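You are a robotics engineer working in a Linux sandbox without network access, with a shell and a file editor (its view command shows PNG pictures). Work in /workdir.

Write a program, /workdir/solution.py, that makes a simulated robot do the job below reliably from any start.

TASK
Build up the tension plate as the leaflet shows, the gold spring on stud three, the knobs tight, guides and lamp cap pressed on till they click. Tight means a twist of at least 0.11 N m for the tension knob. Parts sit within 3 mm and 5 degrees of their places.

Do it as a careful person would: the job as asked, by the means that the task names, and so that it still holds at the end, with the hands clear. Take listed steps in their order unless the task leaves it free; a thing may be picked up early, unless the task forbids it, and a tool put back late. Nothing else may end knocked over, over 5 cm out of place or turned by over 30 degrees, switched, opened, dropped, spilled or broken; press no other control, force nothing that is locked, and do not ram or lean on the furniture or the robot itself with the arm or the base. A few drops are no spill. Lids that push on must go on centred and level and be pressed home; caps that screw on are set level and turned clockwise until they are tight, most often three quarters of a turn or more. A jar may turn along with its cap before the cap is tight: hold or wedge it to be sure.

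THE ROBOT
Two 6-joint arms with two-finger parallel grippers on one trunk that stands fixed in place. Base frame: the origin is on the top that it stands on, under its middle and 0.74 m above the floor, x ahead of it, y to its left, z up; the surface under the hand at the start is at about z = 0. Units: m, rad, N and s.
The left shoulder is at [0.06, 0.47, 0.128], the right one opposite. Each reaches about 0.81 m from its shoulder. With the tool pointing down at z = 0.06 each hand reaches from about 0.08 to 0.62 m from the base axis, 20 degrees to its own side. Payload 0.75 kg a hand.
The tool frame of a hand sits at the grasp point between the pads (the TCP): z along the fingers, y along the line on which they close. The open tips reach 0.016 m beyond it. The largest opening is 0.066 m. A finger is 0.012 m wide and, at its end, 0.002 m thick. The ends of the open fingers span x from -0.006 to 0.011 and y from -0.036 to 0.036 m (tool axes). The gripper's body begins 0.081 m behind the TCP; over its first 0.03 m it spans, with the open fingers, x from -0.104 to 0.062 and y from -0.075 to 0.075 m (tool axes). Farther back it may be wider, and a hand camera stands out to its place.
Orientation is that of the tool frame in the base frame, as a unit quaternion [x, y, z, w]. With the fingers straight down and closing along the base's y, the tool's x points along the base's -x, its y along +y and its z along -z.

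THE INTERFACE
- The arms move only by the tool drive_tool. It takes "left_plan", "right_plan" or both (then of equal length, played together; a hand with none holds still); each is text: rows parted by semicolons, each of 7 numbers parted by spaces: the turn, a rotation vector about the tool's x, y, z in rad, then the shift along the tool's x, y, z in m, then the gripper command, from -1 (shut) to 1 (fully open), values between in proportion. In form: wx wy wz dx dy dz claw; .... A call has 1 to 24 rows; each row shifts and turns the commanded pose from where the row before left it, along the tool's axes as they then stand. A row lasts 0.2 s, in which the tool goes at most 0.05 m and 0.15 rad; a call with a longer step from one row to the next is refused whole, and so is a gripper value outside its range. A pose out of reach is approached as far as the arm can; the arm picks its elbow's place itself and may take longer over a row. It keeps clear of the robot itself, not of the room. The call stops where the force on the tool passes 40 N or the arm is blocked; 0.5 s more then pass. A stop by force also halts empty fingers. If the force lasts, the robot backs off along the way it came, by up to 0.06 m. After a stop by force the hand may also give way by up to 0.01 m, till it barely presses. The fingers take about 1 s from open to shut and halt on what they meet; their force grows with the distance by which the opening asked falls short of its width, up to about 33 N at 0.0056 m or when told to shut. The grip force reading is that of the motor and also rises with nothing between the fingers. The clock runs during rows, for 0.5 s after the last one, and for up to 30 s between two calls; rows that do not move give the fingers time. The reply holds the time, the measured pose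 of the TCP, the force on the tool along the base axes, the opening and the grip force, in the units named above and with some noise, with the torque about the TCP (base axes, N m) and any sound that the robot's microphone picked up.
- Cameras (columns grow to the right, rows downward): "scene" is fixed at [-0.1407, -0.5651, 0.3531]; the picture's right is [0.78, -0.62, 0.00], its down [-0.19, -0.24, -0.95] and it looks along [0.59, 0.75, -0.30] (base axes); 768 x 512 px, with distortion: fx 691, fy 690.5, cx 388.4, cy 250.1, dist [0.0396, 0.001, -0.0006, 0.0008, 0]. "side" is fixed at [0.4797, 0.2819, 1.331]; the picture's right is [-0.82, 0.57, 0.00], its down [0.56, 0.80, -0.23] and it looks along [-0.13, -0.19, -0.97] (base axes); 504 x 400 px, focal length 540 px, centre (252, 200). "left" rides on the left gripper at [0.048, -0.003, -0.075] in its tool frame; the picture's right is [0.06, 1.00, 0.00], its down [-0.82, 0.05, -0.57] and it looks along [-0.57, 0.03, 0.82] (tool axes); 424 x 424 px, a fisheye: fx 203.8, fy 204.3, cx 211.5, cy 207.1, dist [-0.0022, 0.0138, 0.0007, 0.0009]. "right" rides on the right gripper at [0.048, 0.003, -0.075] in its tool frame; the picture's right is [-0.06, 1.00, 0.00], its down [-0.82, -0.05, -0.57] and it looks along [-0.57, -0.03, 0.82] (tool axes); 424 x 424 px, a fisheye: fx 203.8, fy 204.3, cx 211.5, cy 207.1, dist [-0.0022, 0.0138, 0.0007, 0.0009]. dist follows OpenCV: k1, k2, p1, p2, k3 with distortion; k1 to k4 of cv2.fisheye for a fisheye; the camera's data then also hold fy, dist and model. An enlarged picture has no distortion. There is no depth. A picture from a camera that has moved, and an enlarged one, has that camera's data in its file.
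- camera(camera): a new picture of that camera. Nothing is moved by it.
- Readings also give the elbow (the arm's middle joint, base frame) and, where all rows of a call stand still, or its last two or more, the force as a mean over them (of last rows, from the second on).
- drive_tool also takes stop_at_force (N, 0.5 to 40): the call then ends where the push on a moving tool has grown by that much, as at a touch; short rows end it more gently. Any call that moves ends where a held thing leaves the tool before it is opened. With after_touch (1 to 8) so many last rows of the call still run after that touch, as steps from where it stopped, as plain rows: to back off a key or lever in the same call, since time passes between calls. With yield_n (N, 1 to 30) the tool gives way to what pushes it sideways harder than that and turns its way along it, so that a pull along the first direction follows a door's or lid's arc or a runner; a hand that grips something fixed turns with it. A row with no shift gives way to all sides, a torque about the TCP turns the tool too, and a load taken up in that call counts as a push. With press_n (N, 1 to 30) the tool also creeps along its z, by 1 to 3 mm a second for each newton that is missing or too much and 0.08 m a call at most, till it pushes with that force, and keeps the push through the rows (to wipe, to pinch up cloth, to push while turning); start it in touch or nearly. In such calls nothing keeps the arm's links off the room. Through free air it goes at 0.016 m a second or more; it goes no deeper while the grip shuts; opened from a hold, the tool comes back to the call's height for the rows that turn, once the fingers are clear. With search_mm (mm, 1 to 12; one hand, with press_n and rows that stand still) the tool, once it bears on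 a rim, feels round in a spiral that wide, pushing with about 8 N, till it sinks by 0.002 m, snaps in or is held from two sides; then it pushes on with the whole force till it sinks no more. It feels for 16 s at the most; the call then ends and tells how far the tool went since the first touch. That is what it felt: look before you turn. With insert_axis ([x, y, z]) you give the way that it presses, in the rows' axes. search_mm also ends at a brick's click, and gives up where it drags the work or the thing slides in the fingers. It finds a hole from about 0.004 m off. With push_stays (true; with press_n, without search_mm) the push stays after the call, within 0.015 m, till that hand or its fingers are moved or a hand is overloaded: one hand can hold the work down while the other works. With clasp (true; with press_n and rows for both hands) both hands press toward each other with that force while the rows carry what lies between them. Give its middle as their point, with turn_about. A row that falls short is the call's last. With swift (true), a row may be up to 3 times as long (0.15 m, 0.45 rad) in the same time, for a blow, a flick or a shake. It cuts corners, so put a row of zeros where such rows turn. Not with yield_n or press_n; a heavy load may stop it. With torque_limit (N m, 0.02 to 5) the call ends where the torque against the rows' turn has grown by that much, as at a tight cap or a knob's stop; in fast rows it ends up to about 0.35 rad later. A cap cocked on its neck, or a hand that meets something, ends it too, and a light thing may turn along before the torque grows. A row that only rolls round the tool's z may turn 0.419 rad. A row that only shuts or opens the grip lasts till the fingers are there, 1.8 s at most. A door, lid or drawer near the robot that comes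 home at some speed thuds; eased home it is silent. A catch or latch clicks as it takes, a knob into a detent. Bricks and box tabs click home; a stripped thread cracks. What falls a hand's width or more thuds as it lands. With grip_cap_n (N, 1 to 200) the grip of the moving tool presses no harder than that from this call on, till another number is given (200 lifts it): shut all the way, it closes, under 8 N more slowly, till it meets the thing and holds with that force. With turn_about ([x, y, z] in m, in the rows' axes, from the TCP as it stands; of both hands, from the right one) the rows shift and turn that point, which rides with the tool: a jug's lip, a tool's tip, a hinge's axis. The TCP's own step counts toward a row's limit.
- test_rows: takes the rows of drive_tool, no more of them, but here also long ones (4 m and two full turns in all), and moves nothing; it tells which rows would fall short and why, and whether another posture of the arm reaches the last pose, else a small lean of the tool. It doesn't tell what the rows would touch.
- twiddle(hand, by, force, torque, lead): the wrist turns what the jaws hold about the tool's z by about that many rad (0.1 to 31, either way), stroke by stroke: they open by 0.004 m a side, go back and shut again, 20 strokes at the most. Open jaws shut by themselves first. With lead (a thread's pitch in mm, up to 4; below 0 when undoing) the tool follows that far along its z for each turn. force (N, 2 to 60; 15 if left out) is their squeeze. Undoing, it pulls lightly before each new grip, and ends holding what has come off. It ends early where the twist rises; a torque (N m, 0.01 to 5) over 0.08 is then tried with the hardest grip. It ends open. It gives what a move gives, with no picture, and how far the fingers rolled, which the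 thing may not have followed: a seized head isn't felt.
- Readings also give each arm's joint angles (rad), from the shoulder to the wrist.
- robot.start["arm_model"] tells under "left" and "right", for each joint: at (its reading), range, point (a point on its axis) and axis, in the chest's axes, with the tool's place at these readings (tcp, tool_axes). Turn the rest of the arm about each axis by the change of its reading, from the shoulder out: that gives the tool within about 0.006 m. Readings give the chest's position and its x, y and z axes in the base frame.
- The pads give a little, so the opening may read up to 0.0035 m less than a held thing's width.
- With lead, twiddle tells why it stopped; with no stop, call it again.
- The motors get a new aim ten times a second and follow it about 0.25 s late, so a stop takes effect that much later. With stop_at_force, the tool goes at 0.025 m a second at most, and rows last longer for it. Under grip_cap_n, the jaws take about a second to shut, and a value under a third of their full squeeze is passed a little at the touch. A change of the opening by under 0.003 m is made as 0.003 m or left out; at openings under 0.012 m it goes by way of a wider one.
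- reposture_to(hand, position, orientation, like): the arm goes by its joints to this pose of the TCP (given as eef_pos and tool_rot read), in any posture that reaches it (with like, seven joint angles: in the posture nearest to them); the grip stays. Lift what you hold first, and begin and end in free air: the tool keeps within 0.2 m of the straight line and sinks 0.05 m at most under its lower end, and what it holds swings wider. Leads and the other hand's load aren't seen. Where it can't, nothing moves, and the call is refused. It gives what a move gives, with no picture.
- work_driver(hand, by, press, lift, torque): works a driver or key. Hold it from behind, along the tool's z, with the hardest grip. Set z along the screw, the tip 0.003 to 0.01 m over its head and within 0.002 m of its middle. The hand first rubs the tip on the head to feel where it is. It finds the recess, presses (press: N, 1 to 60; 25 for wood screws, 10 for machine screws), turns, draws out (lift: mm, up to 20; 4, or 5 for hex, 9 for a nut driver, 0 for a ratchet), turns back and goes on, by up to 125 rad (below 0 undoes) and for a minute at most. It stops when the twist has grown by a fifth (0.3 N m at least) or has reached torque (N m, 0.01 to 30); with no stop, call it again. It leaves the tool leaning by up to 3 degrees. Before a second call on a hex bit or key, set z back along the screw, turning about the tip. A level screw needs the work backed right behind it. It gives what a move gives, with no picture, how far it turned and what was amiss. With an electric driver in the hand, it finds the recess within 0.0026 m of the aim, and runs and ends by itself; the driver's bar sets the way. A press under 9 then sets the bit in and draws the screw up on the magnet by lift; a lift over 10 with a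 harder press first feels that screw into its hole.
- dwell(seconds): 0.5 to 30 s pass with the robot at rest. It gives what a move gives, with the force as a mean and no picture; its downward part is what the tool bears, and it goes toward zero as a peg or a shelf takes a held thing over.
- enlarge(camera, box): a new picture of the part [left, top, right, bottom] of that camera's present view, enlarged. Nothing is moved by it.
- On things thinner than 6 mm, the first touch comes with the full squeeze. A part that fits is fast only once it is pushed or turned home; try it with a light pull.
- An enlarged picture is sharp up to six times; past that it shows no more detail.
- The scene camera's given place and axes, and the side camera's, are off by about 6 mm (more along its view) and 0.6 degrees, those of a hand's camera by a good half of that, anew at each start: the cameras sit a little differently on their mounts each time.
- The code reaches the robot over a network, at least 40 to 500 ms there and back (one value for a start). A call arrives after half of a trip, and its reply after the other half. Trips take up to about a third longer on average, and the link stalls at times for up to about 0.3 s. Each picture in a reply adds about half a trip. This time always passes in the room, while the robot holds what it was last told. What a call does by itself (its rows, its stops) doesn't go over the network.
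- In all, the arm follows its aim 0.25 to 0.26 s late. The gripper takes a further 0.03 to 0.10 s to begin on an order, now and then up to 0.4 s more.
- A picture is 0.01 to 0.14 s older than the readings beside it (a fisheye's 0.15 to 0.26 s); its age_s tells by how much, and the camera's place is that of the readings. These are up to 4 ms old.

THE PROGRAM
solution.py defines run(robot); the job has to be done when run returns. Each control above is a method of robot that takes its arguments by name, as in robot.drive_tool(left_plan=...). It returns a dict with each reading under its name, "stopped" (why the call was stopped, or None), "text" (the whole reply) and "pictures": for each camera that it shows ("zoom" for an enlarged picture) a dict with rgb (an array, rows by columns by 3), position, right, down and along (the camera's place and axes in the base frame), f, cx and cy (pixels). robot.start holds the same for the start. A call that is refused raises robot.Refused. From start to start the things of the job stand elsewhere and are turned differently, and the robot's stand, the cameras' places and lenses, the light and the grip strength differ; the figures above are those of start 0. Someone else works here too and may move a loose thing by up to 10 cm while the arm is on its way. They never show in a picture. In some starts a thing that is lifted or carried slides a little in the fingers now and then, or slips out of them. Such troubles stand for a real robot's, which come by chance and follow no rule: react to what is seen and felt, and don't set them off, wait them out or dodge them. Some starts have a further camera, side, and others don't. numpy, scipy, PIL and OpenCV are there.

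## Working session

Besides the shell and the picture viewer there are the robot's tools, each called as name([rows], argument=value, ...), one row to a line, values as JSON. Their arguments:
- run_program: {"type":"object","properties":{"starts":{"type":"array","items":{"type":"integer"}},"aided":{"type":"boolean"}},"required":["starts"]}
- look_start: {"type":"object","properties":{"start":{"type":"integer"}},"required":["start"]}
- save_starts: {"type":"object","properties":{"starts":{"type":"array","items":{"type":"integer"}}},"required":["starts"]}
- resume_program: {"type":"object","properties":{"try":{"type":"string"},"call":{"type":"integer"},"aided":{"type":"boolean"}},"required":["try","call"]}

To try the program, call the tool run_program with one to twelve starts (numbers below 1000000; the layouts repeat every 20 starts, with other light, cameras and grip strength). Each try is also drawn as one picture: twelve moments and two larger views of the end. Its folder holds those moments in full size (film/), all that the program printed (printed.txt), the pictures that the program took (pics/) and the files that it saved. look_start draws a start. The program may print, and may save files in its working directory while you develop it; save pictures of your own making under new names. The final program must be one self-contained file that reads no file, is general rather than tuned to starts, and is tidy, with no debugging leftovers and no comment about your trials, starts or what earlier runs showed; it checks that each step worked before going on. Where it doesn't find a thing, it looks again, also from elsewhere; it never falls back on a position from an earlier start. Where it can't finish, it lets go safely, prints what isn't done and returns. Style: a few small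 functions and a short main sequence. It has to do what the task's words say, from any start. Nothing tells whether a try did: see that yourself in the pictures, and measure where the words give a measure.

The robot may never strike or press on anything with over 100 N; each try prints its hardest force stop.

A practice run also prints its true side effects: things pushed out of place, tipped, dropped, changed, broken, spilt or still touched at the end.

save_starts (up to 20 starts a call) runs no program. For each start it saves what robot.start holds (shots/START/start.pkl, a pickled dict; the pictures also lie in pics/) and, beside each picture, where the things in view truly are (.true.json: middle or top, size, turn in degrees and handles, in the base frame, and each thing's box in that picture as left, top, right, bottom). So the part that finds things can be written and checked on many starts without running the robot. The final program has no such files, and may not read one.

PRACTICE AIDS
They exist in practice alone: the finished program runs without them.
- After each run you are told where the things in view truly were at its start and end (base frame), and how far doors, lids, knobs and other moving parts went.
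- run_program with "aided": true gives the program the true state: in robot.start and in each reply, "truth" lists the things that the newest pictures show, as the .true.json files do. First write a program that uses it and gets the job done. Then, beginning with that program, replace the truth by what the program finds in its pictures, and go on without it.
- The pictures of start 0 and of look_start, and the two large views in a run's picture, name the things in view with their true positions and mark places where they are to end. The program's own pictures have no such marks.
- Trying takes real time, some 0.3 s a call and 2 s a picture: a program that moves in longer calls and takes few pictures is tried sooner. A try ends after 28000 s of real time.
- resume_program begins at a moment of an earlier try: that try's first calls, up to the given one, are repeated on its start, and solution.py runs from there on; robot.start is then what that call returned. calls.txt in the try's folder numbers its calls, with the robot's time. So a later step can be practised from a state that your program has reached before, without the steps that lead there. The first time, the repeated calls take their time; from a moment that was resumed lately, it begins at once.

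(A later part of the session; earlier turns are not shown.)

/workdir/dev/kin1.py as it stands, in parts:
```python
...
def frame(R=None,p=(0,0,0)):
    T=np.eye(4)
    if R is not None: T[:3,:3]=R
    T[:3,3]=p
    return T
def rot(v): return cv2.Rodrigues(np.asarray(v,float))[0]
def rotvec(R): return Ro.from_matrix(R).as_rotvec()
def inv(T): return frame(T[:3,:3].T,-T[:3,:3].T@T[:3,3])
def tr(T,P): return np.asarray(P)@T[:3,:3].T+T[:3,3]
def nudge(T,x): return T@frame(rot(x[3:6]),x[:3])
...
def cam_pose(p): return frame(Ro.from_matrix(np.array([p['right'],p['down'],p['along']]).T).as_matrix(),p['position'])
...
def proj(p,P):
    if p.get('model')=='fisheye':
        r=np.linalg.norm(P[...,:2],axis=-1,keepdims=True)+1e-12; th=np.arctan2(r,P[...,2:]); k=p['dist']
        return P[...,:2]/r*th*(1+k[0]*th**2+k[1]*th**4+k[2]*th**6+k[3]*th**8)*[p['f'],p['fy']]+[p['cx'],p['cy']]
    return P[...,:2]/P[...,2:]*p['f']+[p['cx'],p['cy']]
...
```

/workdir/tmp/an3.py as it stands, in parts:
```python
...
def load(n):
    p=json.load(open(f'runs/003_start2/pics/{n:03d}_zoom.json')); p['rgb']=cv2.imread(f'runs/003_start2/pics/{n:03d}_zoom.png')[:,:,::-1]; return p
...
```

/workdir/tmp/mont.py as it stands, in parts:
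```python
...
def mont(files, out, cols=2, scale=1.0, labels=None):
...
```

View /workdir/start0/pics/000_scene.png

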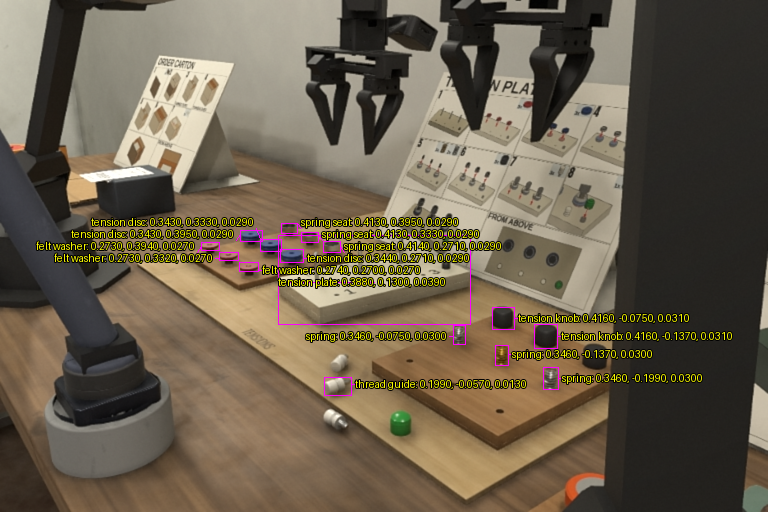

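```bash
cd /workdir && cat dev/exp2.py tmp/an2.py dev/vis0.py tmp/mont.py && cat shots/0/pics/000_scene.true.json | head -60; ls runs/008_start1/pics | head -50; ls shots/*/pics/*side.png
```

```text
def run(robot):
    LOG.append(dict(kind='start',r=robot.start))
    pl=[t for t in robot.start['truth'] if t['name']=='tension plate'][0]
    W=frame(rot([0,0,np.radians(pl['yaw'])]),[*pl['centre'][:2],.03])
    corners=tr(W,[[a,b,0] for a in(-.115,.115) for b in(-.06,.06)])
    arms=[Arm(robot,'left'),Arm(robot,'right')]; rng=np.random.default_rng(1)
    park=lambda A:A.go(down((.3,.45 if A.side=='left' else -.45,.27)))
    try:
        for A in arms: park(A)
        for A in arms:
            sg=1 if A.side=='left' else -1
            for x,y in [(.3,.45),(.43,.45),(.43,.27),(.3,.27),(.3,.08),(.42,.1)]:
                A.go(down((x,y*sg,.22))); A.raw('survey')
            for b in ([112,107,312,307],[110,130,190,210],[235,135,315,215]): A.zoom(b,'finger open')
            for g in (0,-.5,-1):
                A.grip=g; A.play([A.q],hold=6); A.zoom([162,130,262,230],f'finger {g}')
            A.grip=1
            n=0
            while n<16:
                c=W[:3,3]*[1,1,0]+[rng.uniform(-.15,.08),rng.uniform(-.15,.15)+sg*.05,rng.uniform(.14,.24)]
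                t=rng.uniform(0,.8)*(n%2);a=rng.uniform(-np.pi,np.pi)
                T=down(c,rng.uniform(-np.pi,np.pi)); T[:3,:3]=rot([t*np.cos(a),t*np.sin(a),0])@T[:3,:3]
                if c[0]>.42 or c[0]<.2 or A.posture(T) is None: continue
                uv=proj(A.lens,tr(inv(T@A.X),corners))
                if uv[:,1].max()>235 or np.linalg.norm(uv-210,axis=1).max()>185+n*0: 
                    if rng.random()>.0005 : continue
                if T[2,2]>-.9 and c[2]<.2: continue
                A.go(T); A.look(corners,20,'calib'); n+=1
            park(A)
        A=arms[0]
        for k in range(10):
            T=down((rng.uniform(.25,.42),rng.uniform(.1,.4),.16),rng.uniform(-1,1)); A.go(T)
            for i in range(5): A.move(T,step=.002); LOG[-1].update(tag='settle',T=T,i=i)
            for i in range(8):
                T=frame(p=(0,0,-.002))@T; A.move(T,step=.001); LOG[-1].update(tag='descend',T=T,i=i)
    finally:
        pickle.dump(LOG,open('log.pkl','wb'))
import sys; sys.path+=['dev','tmp']
exec(open('dev/kin0.py').read()); exec(open('dev/vis0.py').read())
from mont import mont
log=pickle.load(open('runs/005_start0/log.pkl','rb'))
pics=[e for e in log if e['kind']=='pic']
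def outline(a,b,n=40):
    C=np.array([[-a,-b],[a,-b],[a,b],[-a,b],[-a,-b]]);P=[];D=[]
    for i in range(4):
        for t in np.linspace(.03,.97,n if i%2==0 else n//2): P.append([*(C[i]*(1-t)+C[i+1]*t),0]);D.append([*(C[i+1]-C[i])/np.linalg.norm(C[i+1]-C[i]),0])
    return np.array(P),np.array(D)
P,D=outline(.115,.06)
def fit(p,T,ws=(25,12,6,3,2,2)):
    img=cv2.GaussianBlur(p['rgb'][:,:,2].astype(np.float32),(0,0),.7)
    for w in ws:
        uv=proj(p,tr(T,P)); t=proj(p,tr(T,P+1e-4*D))-uv; t/=np.linalg.norm(t,axis=1)[:,None]
        n=np.c_[-t[:,1],t[:,0]]
        d,g=edge_find(img,uv,n,w)
        ok=(g>10)&(uv.min(1)>3)&(uv.max(1)<420)&(sample(img,uv+n*(d+3)[:,None])>25)&(sample(img,uv+n*(d-3)[:,None])>80)
        tgt=uv+n*d[:,None]
        f=lambda x:((proj(p,tr(nudge(T,x),P[ok]))-tgt[ok])*n[ok]).sum(1)
        r=least_squares(f,np.zeros(6),loss='cauchy',f_scale=w/8); T=nudge(T,r.x)
    return T,np.median(np.abs(r.fun)),ok.sum()
W=T_of(rot([0,0,np.radians(-6)]),[.388,.13,.028])
out=[];Ts=[]
for i,e in enumerate(pics[:14]):
    p=e['pic'];C=cam_pose(p);T0=inv(C)@W
    T,res,n=fit(p,T0); Ts.append(T)
    Ct=W@inv(T)
    print(i,res.round(2),n,((Ct[:3,3]-C[:3,3])*1e3).round(1),np.degrees(rotvec(Ct[:3,:3]@C[:3,:3].T)).round(2))
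    X,Y=np.meshgrid(np.arange(-125,125.01,.25)/1e3,np.arange(70,-70.01,-.25)/1e3)
    uv=proj(p,tr(T,np.dstack([X,Y,0*X]))).astype(np.float32)
    out.append(cv2.remap(p['rgb'][:,:,::-1],uv[...,0],uv[...,1],cv2.INTER_CUBIC))
pickle.dump(Ts,open('tmp/Ts.pkl','wb'))
med=np.median([out[i] for i in (0,1,5,6,7,8,9,10,13)],axis=0).astype(np.uint8)
cv2.imwrite('tmp/top.png',med)
for x in range(-120,121,10): cv2.line(med,(500+4*x,0),(500+4*x,12 if x%50 else 560),(0,0,255))
for y in range(-60,61,10): cv2.line(med,(0,280-4*y),(12 if y%50 else 1000,280-4*y),(0,0,255))
cv2.imwrite('tmp/a.png',med)
from scipy import ndimage as ndi
from scipy.optimize import least_squares
def cam_pose(p):
    return T_of(Ro.from_matrix(np.array([p['right'],p['down'],p['along']]).T).as_matrix(),p['position'])
def proj(p,P): return P[...,:2]/P[...,2:]*p['f']+[p['cx'],p['cy']]
def tr(T,P): return np.asarray(P)@T[:3,:3].T+T[:3,3]
def sample(img,uv): return ndi.map_coordinates(img,[uv[...,1],uv[...,0]],order=1,mode='nearest')
def nudge(T,x): return T@T_of(rot(x[3:6]),x[:3])
def edge_find(img,uv,n,w,step=0.5):
    s=np.arange(-w-1,w+1.01,step)
    prof=sample(img,uv[:,None]+s[None,:,None]*n[:,None])
    g=-(prof[:,4:]-prof[:,:-4]); s=s[2:-2]
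    k=np.clip(g.argmax(1),1,len(s)-2); i=np.arange(len(uv))
    a,b,c=g[i,k-1],g[i,k],g[i,k+1]
    d=s[k]+step*np.clip(0.5*(a-c)/np.minimum(a-2*b+c,-1e-6),-1,1)
    return d,b
import sys, cv2, numpy as np
def mont(files, out, cols=2, scale=1.0, labels=None):
    ims=[]
    for i,f in enumerate(files):
        im=cv2.imread(f) if isinstance(f,str) else f
        if im is None: continue
        if scale!=1: im=cv2.resize(im,None,fx=scale,fy=scale,interpolation=cv2.INTER_AREA if scale<1 else cv2.INTER_CUBIC)
        im=im.copy()
        lab = labels[i] if labels else (f[-28:] if isinstance(f,str) else str(i))
        cv2.putText(im,str(lab),(4,14),cv2.FONT_HERSHEY_SIMPLEX,0.45,(0,255,255),1)
        ims.append(im)
    h=max(i.shape[0] for i in ims); w=max(i.shape[1] for i in ims)
    rows=(len(ims)+cols-1)//cols
    M=np.zeros((rows*h,cols*w,3),np.uint8)
    for k,im in enumerate(ims):
        M[k//cols*h:k//cols*h+im.shape[0],k%cols*w:k%cols*w+im.shape[1]]=im
    cv2.imwrite(out,M)
if __name__=='__main__':
    mont(sys.argv[4:],sys.argv[1],int(sys.argv[2]),float(sys.argv[3]))
{"time_s": 0.0, "things": [{"name": "tension plate", "centre": [0.388, 0.13, 0.039], "size": [0.23, 0.12, 0.066], "yaw": -6.0, "tilt": 0, "foot_top_z": [0.006, 0.072], "box": [278, 235, 470, 324]}, {"name": "felt washer", "centre": [0.273, 0.394, 0.027], "size": [0.026, 0.026, 0.004], "yaw": 0.0, "tilt": 0, "foot_top_z": [0.025, 0.029], "box": [201, 242, 219, 250]}, {"name": "tension disc", "centre": [0.343, 0.395, 0.029], "size": [0.032, 0.03, 0.008], "yaw": 0.0, "tilt": 0, "foot_top_z": [0.025, 0.033], "box": [240, 230, 262, 241]}, {"name": "spring seat", "centre": [0.413, 0.395, 0.029], "size": [0.026, 0.025, 0.008], "yaw": 0.0, "tilt": 0, "foot_top_z": [0.025, 0.033], "box": [281, 223, 297, 233]},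 {"name": "spring", "centre": [0.346, -0.199, 0.03], "size": [0.013, 0.013, 0.018], "yaw": 0.0, "tilt": 0, "foot_top_z": [0.021, 0.039], "box": [543, 367, 558, 389]}, {"name": "felt washer", "centre": [0.273, 0.332, 0.027], "size": [0.026, 0.026, 0.004], "yaw": 0.0, "tilt": 0, "foot_top_z": [0.025, 0.029], "box": [219, 252, 238, 260]}, {"name": "tension disc", "centre": [0.343, 0.333, 0.029], "size": [0.032, 0.03, 0.008], "yaw": 0.0, "tilt": 0, "foot_top_z": [0.025, 0.033], "box": [260, 239, 281, 251]}, {"name": "spring seat", "centre": [0.413, 0.333, 0.029], "size": [0.026, 0.025, 0.008], "yaw": 0.0, "tilt": 0, "foot_top_z": [0.025, 0.033], "box": [301, 232, 318, 242]}, {"name": "spring", "centre": [0.346, -0.075, 0.03], "size": [0.013, 0.013, 0.018], "yaw": 0.0, "tilt": 0, "foot_top_z": [0.021, 0.039], "box": [453, 325, 465, 344]}, {"name": "felt washer", "centre": [0.274, 0.27, 0.027], "size": [0.026, 0.026, 0.004], "yaw": 0.0, "tilt": 0, "foot_top_z": [0.025, 0.029], "box": [239, 262, 258, 271]}, {"name": "tension disc", "centre": [0.344, 0.271, 0.029], "size": [0.032, 0.03, 0.008], "yaw": 0.0, "tilt": 0, "foot_top_z": [0.025, 0.033], "box": [280, 249, 303, 262]}, {"name": "spring seat", "centre": [0.414, 0.271, 0.029], "size": [0.026, 0.025, 0.008], "yaw": 0.0, "tilt": 0, "foot_top_z": [0.025, 0.033], "box": [323, 241, 340, 252]}, {"name": "spring", "centre": [0.346, -0.137, 0.03], "size": [0.013, 0.013, 0.018], "yaw": 0.0, "tilt": 0, "foot_top_z": [0.021, 0.039], "box": [495, 345, 508, 365]}, {"name": "tension knob", "centre": [0.416, -0.075, 0.031], "size": [0.024, 0.023, 0.019], "yaw": 0.0, "tilt": 0, "foot_top_z": [0.021, 0.04], "box": [492, 307, 514, 329]}, {"name": "thread guide", "centre": [0.199, -0.057, 0.013], "size": [0.013, 0.013, 0.027], "yaw": -2.0, "tilt":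 90, "foot_top_z": [0.006, 0.019], "box": [324, 377, 351, 395]}, {"name": "tension knob", "centre": [0.416, -0.137, 0.031], "size": [0.024, 0.023, 0.019], "yaw": 0.0, "tilt": 0, "foot_top_z": [0.021, 0.04], "box": [534, 324, 557, 348]}]}000_left.json
000_left.png
000_right.json
000_right.png
000_scene.json
000_scene.png
000_side.json
000_side.png
006_left.json
006_left.png
008_left.json
008_left.png
011_left.json
011_left.png
013_left.json
013_left.png
016_left.json
016_left.png
018_left.json
018_left.png
019_zoom.json
019_zoom.png
020_zoom.json
020_zoom.png
021_zoom.json
021_zoom.png
024_zoom.json
024_zoom.png
027_zoom.json
027_zoom.png
029_zoom.json
029_zoom.png
032_zoom.json
032_zoom.png
034_zoom.json
034_zoom.png
037_zoom.json
037_zoom.png
041_zoom.json
041_zoom.png
047_zoom.json
047_zoom.png
052_zoom.json
052_zoom.png
055_zoom.json
055_zoom.png
057_zoom.json
057_zoom.png
063_zoom.json
063_zoom.png
shots/0/pics/000_side.png
shots/1/pics/000_side.png
shots/10/pics/000_side.png
shots/11/pics/000_side.png
shots/12/pics/000_side.png
shots/13/pics/000_side.png
shots/14/pics/000_side.png
shots/15/pics/000_side.png
shots/16/pics/000_side.png
shots/17/pics/000_side.png
shots/18/pics/000_side.png
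shots/19/pics/000_side.png
shots/2/pics/000_side.png
shots/3/pics/000_side.png
shots/4/pics/000_side.png
shots/5/pics/000_side.png
shots/6/pics/000_side.png
shots/7/pics/000_side.png
shots/8/pics/000_side.png
shots/9/pics/000_side.png
```

```bash
cd /workdir && python3 - <<'E'
import pickle,numpy as np,sys
sys.path.insert(0,'tmp')
from mont import mont
L=pickle.load(open('runs/008_start1/log.pkl','rb'))
P=[e for e in L[1:] if e.get('kind')=='pic']
print([(e['side'],e['tag']) for e in P])
ims=[e['pic']['rgb'][...,::-1] for e in P if e['tag']=='survey']
mont(ims,'tmp/a.png',4,0.9)
E
```

```text
[('left', 'survey'), ('left', 'survey'), ('left', 'survey'), ('left', 'survey'), ('left', 'survey'), ('left', 'survey'), ('left', 'finger open'), ('left', 'finger open'), ('left', 'finger open'), ('left', 'finger 0'), ('left', 'finger -0.5'), ('left', 'finger -1'), ('left', 'calib'), ('left', 'calib'), ('left', 'calib'), ('left', 'calib'), ('left', 'calib'), ('left', 'calib'), ('left', 'calib'), ('left', 'calib'), ('left', 'calib'), ('left', 'calib'), ('left', 'calib'), ('left', 'calib'), ('left', 'calib'), ('left', 'calib'), ('left', 'calib'), ('left', 'calib'), ('right', 'survey'), ('right', 'survey'), ('right', 'survey'), ('right', 'survey'), ('right', 'survey'), ('right', 'survey'), ('right', 'finger open'), ('right', 'finger open'), ('right', 'finger open'), ('right', 'finger 0'), ('right', 'finger -0.5'), ('right', 'finger -1'), ('right', 'calib'), ('right', 'calib'), ('right', 'calib'), ('right', 'calib'), ('right', 'calib'), ('right', 'calib'), ('right', 'calib'), ('right', 'calib'), ('right', 'calib'), ('right', 'calib'), ('right', 'calib'), ('right', 'calib'), ('right', 'calib'), ('right', 'calib'), ('right', 'calib'), ('right', 'calib')]
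```

View /workdir/tmp/a.png

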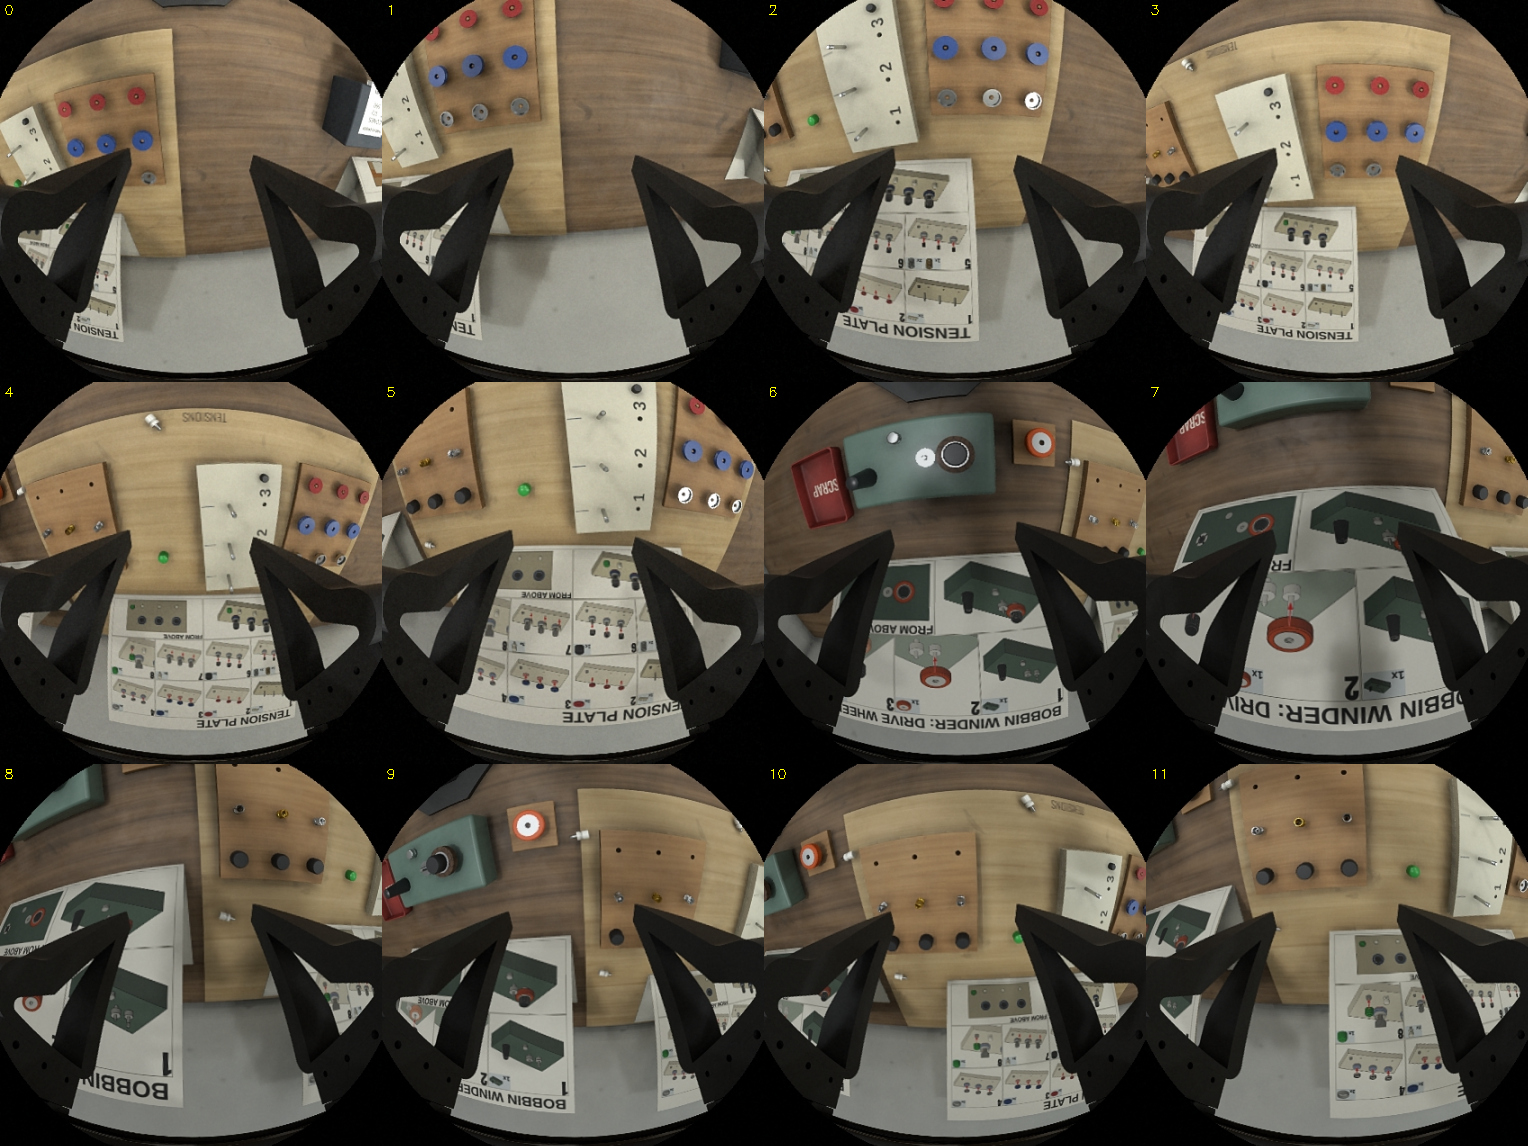

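```bash
cd /workdir && python3 - <<'E'
import pickle,numpy as np,sys
sys.path.insert(0,'tmp')
from mont import mont
L=pickle.load(open('runs/008_start13/log.pkl','rb'))
P=[e for e in L[1:] if e.get('kind')=='pic']
ims=[e['pic']['rgb'][...,::-1] for e in P if e['tag']=='calib']
mont(ims[::2],'tmp/a.png',6,0.6)
ims=[e['pic']['rgb'][...,::-1] for e in P if e['tag'].startswith('finger')]
mont(ims,'tmp/b.png',6,0.6)
print({k:v for k,v in P[0]['pic'].items() if k!='rgb'})
print({k:v for k,v in P[7]['pic'].items() if k!='rgb'})
print(P[7]['r'].keys())
print(L[0]['r']['arm_model']['left'])
E
```

```text
{'position': array([0.2532, 0.4491, 0.296 ]), 'right': array([-0.0541,  0.9985,  0.0025]), 'down': array([0.8112, 0.0426, 0.5833]), 'along': array([ 0.5824,  0.0336, -0.8123]), 'f': 203.8, 'cx': 211.5, 'cy': 207.1, 'fy': 204.3, 'dist': array([-0.0022,  0.0138,  0.0007,  0.0009]), 'model': 'fisheye', 'age_s': 0.201}
{'position': array([0.3708, 0.0958, 0.2911]), 'right': array([-0.0555,  0.9984,  0.0127]), 'down': array([0.8222, 0.0385, 0.5679]), 'along': array([ 0.5665,  0.042 , -0.823 ]), 'f': 906.0, 'cx': 519.8, 'cy': 401.6, 'age_s': 0.185}
dict_keys(['stopped', 'text', 't', 'left_eef_pos', 'left_tool_rot', 'left_ft_force', 'left_mean force', 'left_moment', 'left_opening', 'left_grasp_force', 'left_joint angles', 'left_elbow', 'right_eef_pos', 'right_tool_rot', 'right_ft_force', 'right_mean force', 'right_moment', 'right_opening', 'right_grasp_force', 'right_joint angles', 'right_elbow', "left joints allow a turn about the tool's z of", 'chest position', 'chest axes'])
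{'at': [1.11876, 0.758, 0.00017, 0.41696, 0.00105, 1.9895, 1.11125], 'range': [[-3.05433, 3.05433], [-1.81514, 1.22173], [0.0, 0.0], [0.03491, 3.10669], [-3.05433, 3.05433], [-1.8326, 2.19911], [-3.05433, 3.05433]], 'point': [[0.06, 0.47, -0.048], [0.06, 0.47, 0.0], [0.06, 0.47, 0.0], [0.169, 0.2456, 0.177], [0.2496, 0.0796, 0.2541], [0.2899, -0.0034, 0.2926], [0.2888, -0.0013, 0.1879]], 'axis': [[0.0, 0.0, -1.0], [0.8996, 0.4368, 0.0], [0.0, 0.0, 0.0], [0.8996, 0.4368, 0.0], [-0.403, 0.83, -0.3855], [0.8997, 0.4365, -0.0009], [0.0108, -0.0201, 0.9997]], 'slides': [False, False, False, False, False, False, False], 'tcp': [0.2878, 0.0006, 0.0929], 'tool_axes': [[-0.9999, 0.007, 0.0101], [0.0072, 0.9998, 0.0201], [-0.01, 0.0201, -0.9997]]}
```

View /workdir/tmp/a.png

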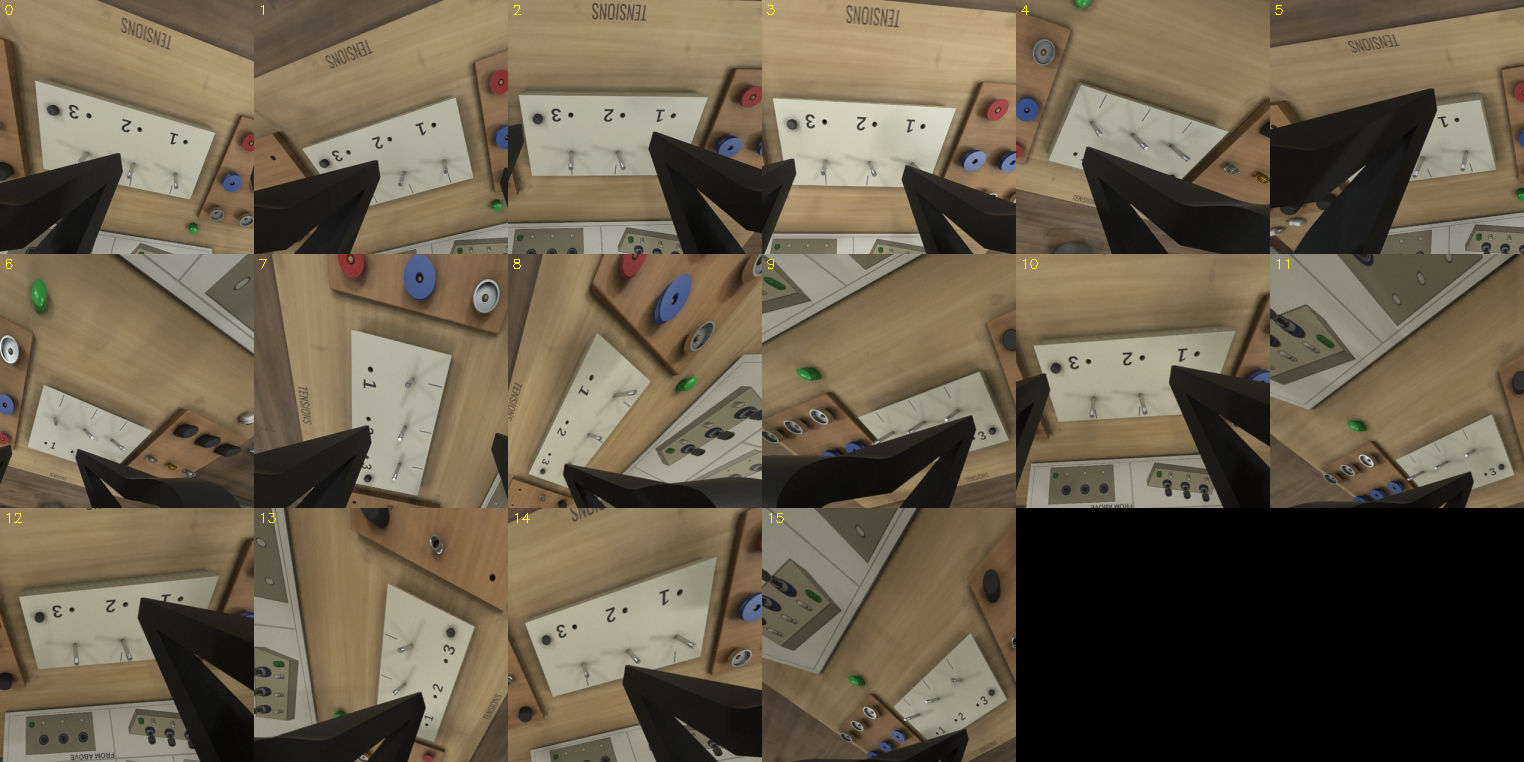

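View /workdir/tmp/b.png

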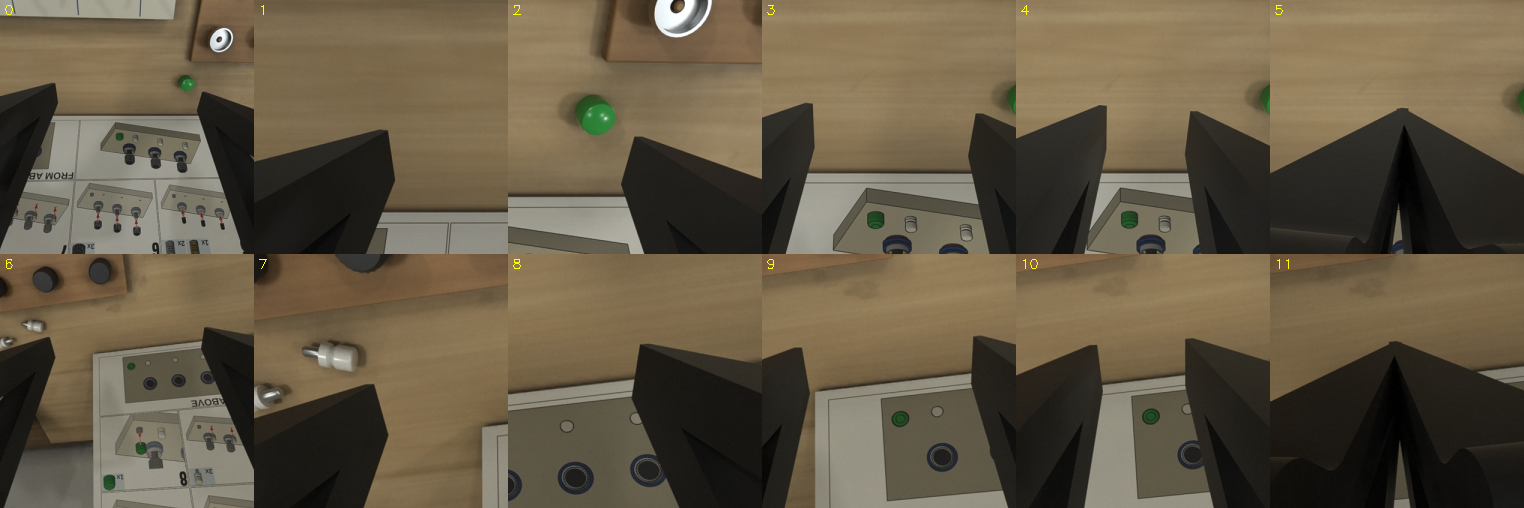

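```bash
cd /workdir && cat > dev/vis1.py <<'E'
PLATE_Z=.030
def sample(img,uv):
    uv=np.asarray(uv,np.float32)
    flat=uv.reshape(-1,uv.shape[-2],2) if uv.ndim>2 else uv[None]
    out=cv2.remap(img,flat[...,0],flat[...,1],cv2.INTER_CUBIC,borderMode=cv2.BORDER_REPLICATE)
    return out.reshape(uv.shape[:-1]+img.shape[2:])
def in_view(pic,P,margin=2):
    uv=proj(pic,P); h,w=pic['rgb'].shape[:2]
    ok=(P[...,2]>.005)&(uv[...,0]>margin)&(uv[...,1]>margin)&(uv[...,0]<w-1-margin)&(uv[...,1]<h-1-margin)
    return ok&(np.arctan2(np.hypot(P[...,0],P[...,1]),P[...,2])<1.03)
def rectify(pic,T,xs,ys):
    X,Y=np.meshgrid(xs,ys); P=tr(T,np.dstack([X,Y,0*X]))
    return sample(pic['rgb'].astype(np.float32),proj(pic,P)),in_view(pic,P)
def plate_search(pic,C,centre,span,yaws):
    step=.003; g=np.arange(-span-.15,span+.15,step)
    img,ok=rectify(pic,inv(C)@frame(p=[*centre[:2],PLATE_Z]),g,g)
    r,b=img[...,0],img[...,2]
    pale=np.clip((b/(r+1)-.70)/.08,-1,1)*(ok&(img.max(2)>55))
    k=np.arange(-47,48)*step; X,Y=np.meshgrid(k,k); best=(-9,)
    for yaw in yaws:
        u=np.abs(X*np.cos(yaw)+Y*np.sin(yaw))-.115; v=np.abs(Y*np.cos(yaw)-X*np.sin(yaw))-.06; d=np.maximum(u,v)
        inner=(d<0)*(1+2.*(d>-.012)); outer=(d>0)&(d<.014)
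        K=(inner/inner.sum()*.6-outer/outer.sum()*.4).astype(np.float32)
        s=cv2.matchTemplate(pale.astype(np.float32),K,cv2.TM_CCORR); i,j=np.unravel_index(s.argmax(),s.shape)
        best=max(best,(s[i,j],centre[0]+g[j+47],centre[1]+g[i+47],yaw))
    return best[0],frame(rot([0,0,best[3]]),[best[1],best[2],PLATE_Z])
def outline():
    C=np.array([[-1,-1],[1,-1],[1,1],[-1,1],[-1,-1]])*[.115,.06]; P=[];N=[]
    for a,b in zip(C,C[1:]):
        L=np.linalg.norm(b-a); d=(b-a)/L
        for t in np.arange(.005,L-.004,.003): P.append([*(a+d*t),0]); N.append([d[1],-d[0],0])
    return np.array(P),np.array(N)
RIM,RIM_OUT=outline()
def plate_edges(pic,img,T,w,top=True):
    eye=inv(T)[:3,3]; wall=((eye-RIM)*RIM_OUT).sum(1)>0
    P=RIM-(0 if top else wall[:,None]*[0,0,.022])
    uv=proj(pic,tr(T,P)); t=proj(pic,tr(T,P+1e-4*np.cross([0,0,1],RIM_OUT)))-uv; t/=np.linalg.norm(t,axis=1)[:,None]
    n=np.c_[-t[:,1],t[:,0]]
    s=np.arange(-w-3,w+3.01,.5); pr=sample(img,uv[:,None]+s[None,:,None]*n[:,None])
    b=pr[...,2]; g=(b[:,4:-8]-b[:,8:-4]); 
    inner,outer=pr[:,:-12],pr[:,12:]
    good=(inner[...,2]>.68*inner[...,0])&(inner[...,2]>70)&(outer.max(2)>45)
    k=np.clip((g*good).argmax(1),1,g.shape[1]-2); i=np.arange(len(P))
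    a,m,c=g[i,k-1],g[i,k],g[i,k+1]
    d=s[k+6]+.5*np.clip(.5*(a-c)/np.minimum(a-2*m+c,-1e-6),-1,1)
    ok=(m>8)&(m>=a)&(m>=c)&good[i,k]&in_view(pic,tr(T,P),4)
    return P[ok],(uv+n*d[:,None])[ok],n[ok],wall[ok]
def plate_fit(pic,T,prior=(.02,.02,.01,.07,.07,.1),ws=(12,8,5,3,2,1.5,1.5)):
    img=cv2.GaussianBlur(pic['rgb'].astype(np.float32),(0,0),.6); T0=T; x=np.zeros(6); prior=np.array(prior)
    for w in ws:
        P,uv,n,wall=plate_edges(pic,img,T,w,top=w<4)
        f=lambda x:((proj(pic,tr(nudge(T0,x),P))-uv)*n).sum(1)
        for it in range(4):
            r=f(x); J=np.array([(f(x+1e-6*e)-r)/1e-6 for e in np.eye(6)]).T
            c=w/6*(1+(it==0)*2); wt=1/(1+(r/c)**2)/(w/2)**2
            H=J.T@(J*wt[:,None]); x=x-np.linalg.solve(H+np.diag(prior**-2),J.T@(wt*r)+x/prior**2)
        T=nudge(T0,x)
    r=f(x); ok=np.abs(r)<.5
    return T,(P[ok],uv[ok],n[ok],wall[ok]),H,r
E
cat > tmp/c1.py <<'E'
import sys; sys.path+=['dev','tmp']
exec(open('dev/kin1.py').read()); exec(open('dev/vis1.py').read())
from mont import mont
out={}
for S in (1,2,6,13):
    L=pickle.load(open(f'runs/008_start{S}/log.pkl','rb')); st=L[0]['r']
    pl=[t for t in st['truth'] if t['name']=='tension plate'][0]; yaw=np.radians(pl['yaw'])
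    W=frame(rot([0,0,yaw]),[*pl['centre'][:2],.03]); ims=[]; res=[]
    for e in L[1:]:
        if e.get('kind')!='pic' or e['tag'] not in('calib','survey'): continue
        p=e['pic'];C=cam_pose(p)
        sc,W1=plate_search(p,C,W[:3,3],.05,yaw+np.radians(np.arange(-10,11,2)))
        if sc<.3: continue
        T,E,H,r=plate_fit(p,inv(C)@W1)
        sd=np.sqrt(np.diag(np.linalg.inv(H+1e-3*np.eye(6))))
        D=W@inv(T)@inv(C)
        print(S,e['side'],e['tag'],f'{sc:.2f}',len(E[0]),len(r),np.median(np.abs(r)).round(2),((W@inv(T))[:3,3]*1e3-C[:3,3]*1e3).round(1),np.degrees(rotvec(D[:3,:3])).round(2),(sd[:3]*1e3).round(2),np.degrees(sd[3:]).round(2))
        im=p['rgb'][...,::-1].copy()
        for u in proj(p,tr(T,RIM)): cv2.circle(im,tuple(int(v) for v in np.clip(u,-999,999)),1,(0,0,255),-1)
        for u in E[1]: cv2.circle(im,tuple(int(v) for v in u),2,(0,255,0),-1)
        ims.append(im); res.append(dict(side=e['side'],tag=e['tag'],pic={k:v for k,v in p.items() if k!='rgb'},r=e['r'],T=T,E=E,H=H,n=len(r)))
    mont(ims,f'tmp/c{S}.png',8,.45); out[S]=dict(start={k:v for k,v in st.items()},res=res,W=W)
pickle.dump(out,open('tmp/calib.pkl','wb'))
E
time python3 tmp/c1.py > tmp/c1.txt; head -42 tmp/c1.txt
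```

```text
1 left survey 0.33 56 62 0.07 [ -2.8  51.2 -44.8] [-4.94 -3.95 -5.59] [ 327.   2380.53 1786.62] [243.23   5.02  13.41]
1 left survey 0.36 66 68 0.05 [ 10.3  54.2 -31.4] [-4.21 -2.4  -7.46] [ 40.54 171.08 134.33] [19.99  5.13  6.63]
1 left survey 0.62 98 98 0.06 [-0.5 11.8 -3.8] [-1.16 -3.19 -5.95] [ 8588.45 17319.33 24602.79] [1504.52  824.4   568.75]
1 left survey 0.63 185 185 0.07 [-3.5 -2.2 -5.3] [-0.09 -3.95 -5.49] [0.18 0.4  0.86] [0.52 0.4  0.16]
1 left survey 0.68 183 187 0.08 [-7.  -5.  -8.1] [-1.5  -3.85 -5.13] [0.19 0.14 0.59] [0.63 0.26 0.11]
1 left survey 0.71 174 174 0.06 [-5.5 -5.2 -8.1] [-0.54 -4.   -4.59] [0.59 0.12 0.78] [0.74 0.37 0.1 ]
1 left calib 0.70 184 186 0.04 [-1.7 -8.9 -4.7] [-0.86 -3.44 -5.92] [0.15 0.07 0.22] [0.21 0.17 0.05]
1 left calib 0.74 193 194 0.04 [-2.6 -6.8 -7.1] [-1.06 -3.82 -4.98] [0.27 0.06 0.17] [0.2  0.28 0.07]
1 left calib 0.84 220 220 0.05 [-2.8 -9.4 -6.3] [-1.42 -3.25 -5.14] [0.14 0.13 0.28] [0.46 0.16 0.06]
1 left calib 0.63 170 171 0.04 [-29.1   6.4 -14. ] [-3.28 -6.71 -4.4 ] [0.76 0.11 0.54] [0.3  0.18 0.08]
1 left calib 0.69 209 210 0.03 [-11.6 -12.5  -1.8] [-0.08 -4.15 -4.89] [0.17 0.1  0.27] [0.21 0.22 0.08]
1 left calib 0.57 215 219 0.03 [-3.3 -2.3 -9.3] [ 1.73 -6.26 -2.36] [0.1  0.31 0.37] [0.11 0.1  0.08]
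1 left calib 0.77 193 193 0.04 [-3.5 -5.9 -7.6] [-1.49 -3.61 -5.36] [0.09 0.14 0.22] [0.6  0.2  0.04]
1 left calib 0.76 197 207 0.07 [-5.  -9.5 -9.4] [ 0.15 -3.05 -5.54] [0.09 0.17 0.41] [0.23 0.16 0.08]
1 left calib 0.81 222 222 0.02 [ -9.8 -13.8  -1.1] [-0.12 -4.09 -4.83] [0.18 0.09 0.24] [0.31 0.24 0.06]
1 left calib 0.75 222 222 0.04 [-2.8 -7.1 -5.7] [-0.46 -4.57 -4.48] [0.18 0.05 0.2 ] [0.18 0.2  0.05]
1 left calib 0.82 222 222 0.04 [-11.7  -9.8  -3.2] [ 0.26 -4.41 -5.23] [0.23 0.07 0.17] [0.31 0.24 0.05]
1 left calib 0.77 217 218 0.04 [-3.3 -9.6 -3. ] [-0.31 -2.35 -6.7 ] [0.11 0.08 0.19] [0.26 0.08 0.04]
1 left calib 0.76 198 198 0.03 [-10.9  -8.3  -5.6] [-0.36 -4.17 -5.36] [0.16 0.14 0.44] [0.71 0.35 0.09]
1 left calib 0.45 123 123 0.04 [ -5.8  -6.  -10.8] [-2.45 -3.4  -4.  ] [0.17 0.2  0.75] [0.74 0.38 0.19]
1 left calib 0.63 179 179 0.03 [-8.9 -3.9 -6. ] [-1.08 -4.13 -5.52] [0.14 0.11 0.34] [0.5  0.21 0.07]
1 left calib 0.78 191 192 0.03 [-3.4 -7.  -7.2] [-1.35 -2.67 -5.57] [0.1  0.1  0.24] [0.48 0.21 0.05]
1 right survey 0.38 87 89 0.06 [ 15.5 -15.5  -8.1] [0.67 0.5  0.05] [ 1.27 53.79 13.28] [33.7   2.07  2.4 ]
1 right survey 0.43 70 71 0.06 [ 18.7 -29.7  -9.9] [2.06 1.33 0.87] [53.55 74.57 84.89] [19.85  7.32  9.7 ]
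1 right calib 0.56 176 176 0.03 [ 0.5  0.5 -2.9] [-0.7   0.53 -0.71] [0.13 0.2  0.35] [0.13 0.18 0.1 ]
1 right calib 0.66 215 216 0.04 [ 1.1  2.2 -3.8] [-0.51  0.75 -0.47] [0.14 0.16 0.24] [0.12 0.16 0.1 ]
1 right calib 0.54 160 161 0.03 [ 1.2  0.7 -2.4] [-0.72  0.38 -0.71] [0.16 0.25 0.43] [0.16 0.17 0.1 ]
1 right calib 0.62 176 182 0.04 [ 2.8  2.  -2.3] [-0.51  0.41 -0.67] [0.13 0.26 0.43] [0.22 0.2  0.09]
1 right calib 0.39 139 139 0.04 [ 2.3  1.4 -3. ] [-0.63  0.19 -0.69] [0.16 0.31 0.45] [0.2  0.24 0.13]
1 right calib 0.49 30 32 0.04 [ 1.6 22.6  8.1] [-0.75  1.72 -0.43] [18207.06 19313.1  16122.89] [739.17 698.13 800.64]
1 right calib 0.49 160 160 0.02 [ 0.3  0.4 -3.1] [-0.77  0.57 -0.63] [0.13 0.25 0.38] [0.13 0.2  0.12]
1 right calib 0.73 219 220 0.03 [ 9.6 -0.2 -1.5] [-0.58 -0.05 -0.81] [0.17 0.14 0.3 ] [0.14 0.09 0.05]
1 right calib 0.50 154 156 0.02 [ 1.3  0.9 -2.1] [-0.74  0.38 -0.64] [0.16 0.27 0.43] [0.17 0.17 0.1 ]
1 right calib 0.62 187 188 0.03 [ 2.4  2.3 -2.4] [-0.58  0.56 -0.53] [0.12 0.23 0.34] [0.18 0.22 0.11]
1 right calib 0.42 145 145 0.02 [ 1.5  1.4 -3. ] [-0.67  0.35 -0.71] [0.11 0.26 0.34] [0.17 0.25 0.15]
1 right calib 0.51 63 63 0.04 [ 2.9 31.7 -0.4] [-0.86  1.71 -0.11] [0.6  2.28 0.88] [0.4  0.87 0.25]
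1 right calib 0.51 168 168 0.03 [-0.1  0.4 -3.5] [-0.76  0.59 -0.65] [0.14 0.21 0.29] [0.12 0.18 0.11]
1 right calib 0.69 208 210 0.03 [ 5.5  2.7 -1.1] [-0.23  0.39 -0.46] [0.17 0.26 0.4 ] [0.16 0.14 0.08]
1 right calib 0.53 165 166 0.04 [ 2.3  0.3 -3.1] [-0.62  0.56 -0.56] [0.16 0.26 0.43] [0.14 0.19 0.11]
1 right calib 0.49 153 153 0.03 [ 8.4 -2.3 -4.3] [-1.06 -0.14 -0.63] [0.1  0.25 0.4 ] [0.22 0.21 0.11]
2 left survey 0.37 88 88 0.04 [  1.8 -30.1  -2.8] [-0.35  0.5   2.45] [11053.01  1008.72 27235.33] [ 180.17 1797.85   68.43]
2 left survey 0.57 220 220 0.05 [-4.6 -0.2  5.4] [-5.49  0.7   2.91] [0.48 0.16 0.71] [0.45 0.18 0.1 ]
real	0m7.372s
user	0m6.270s
sys	0m0.487s
```

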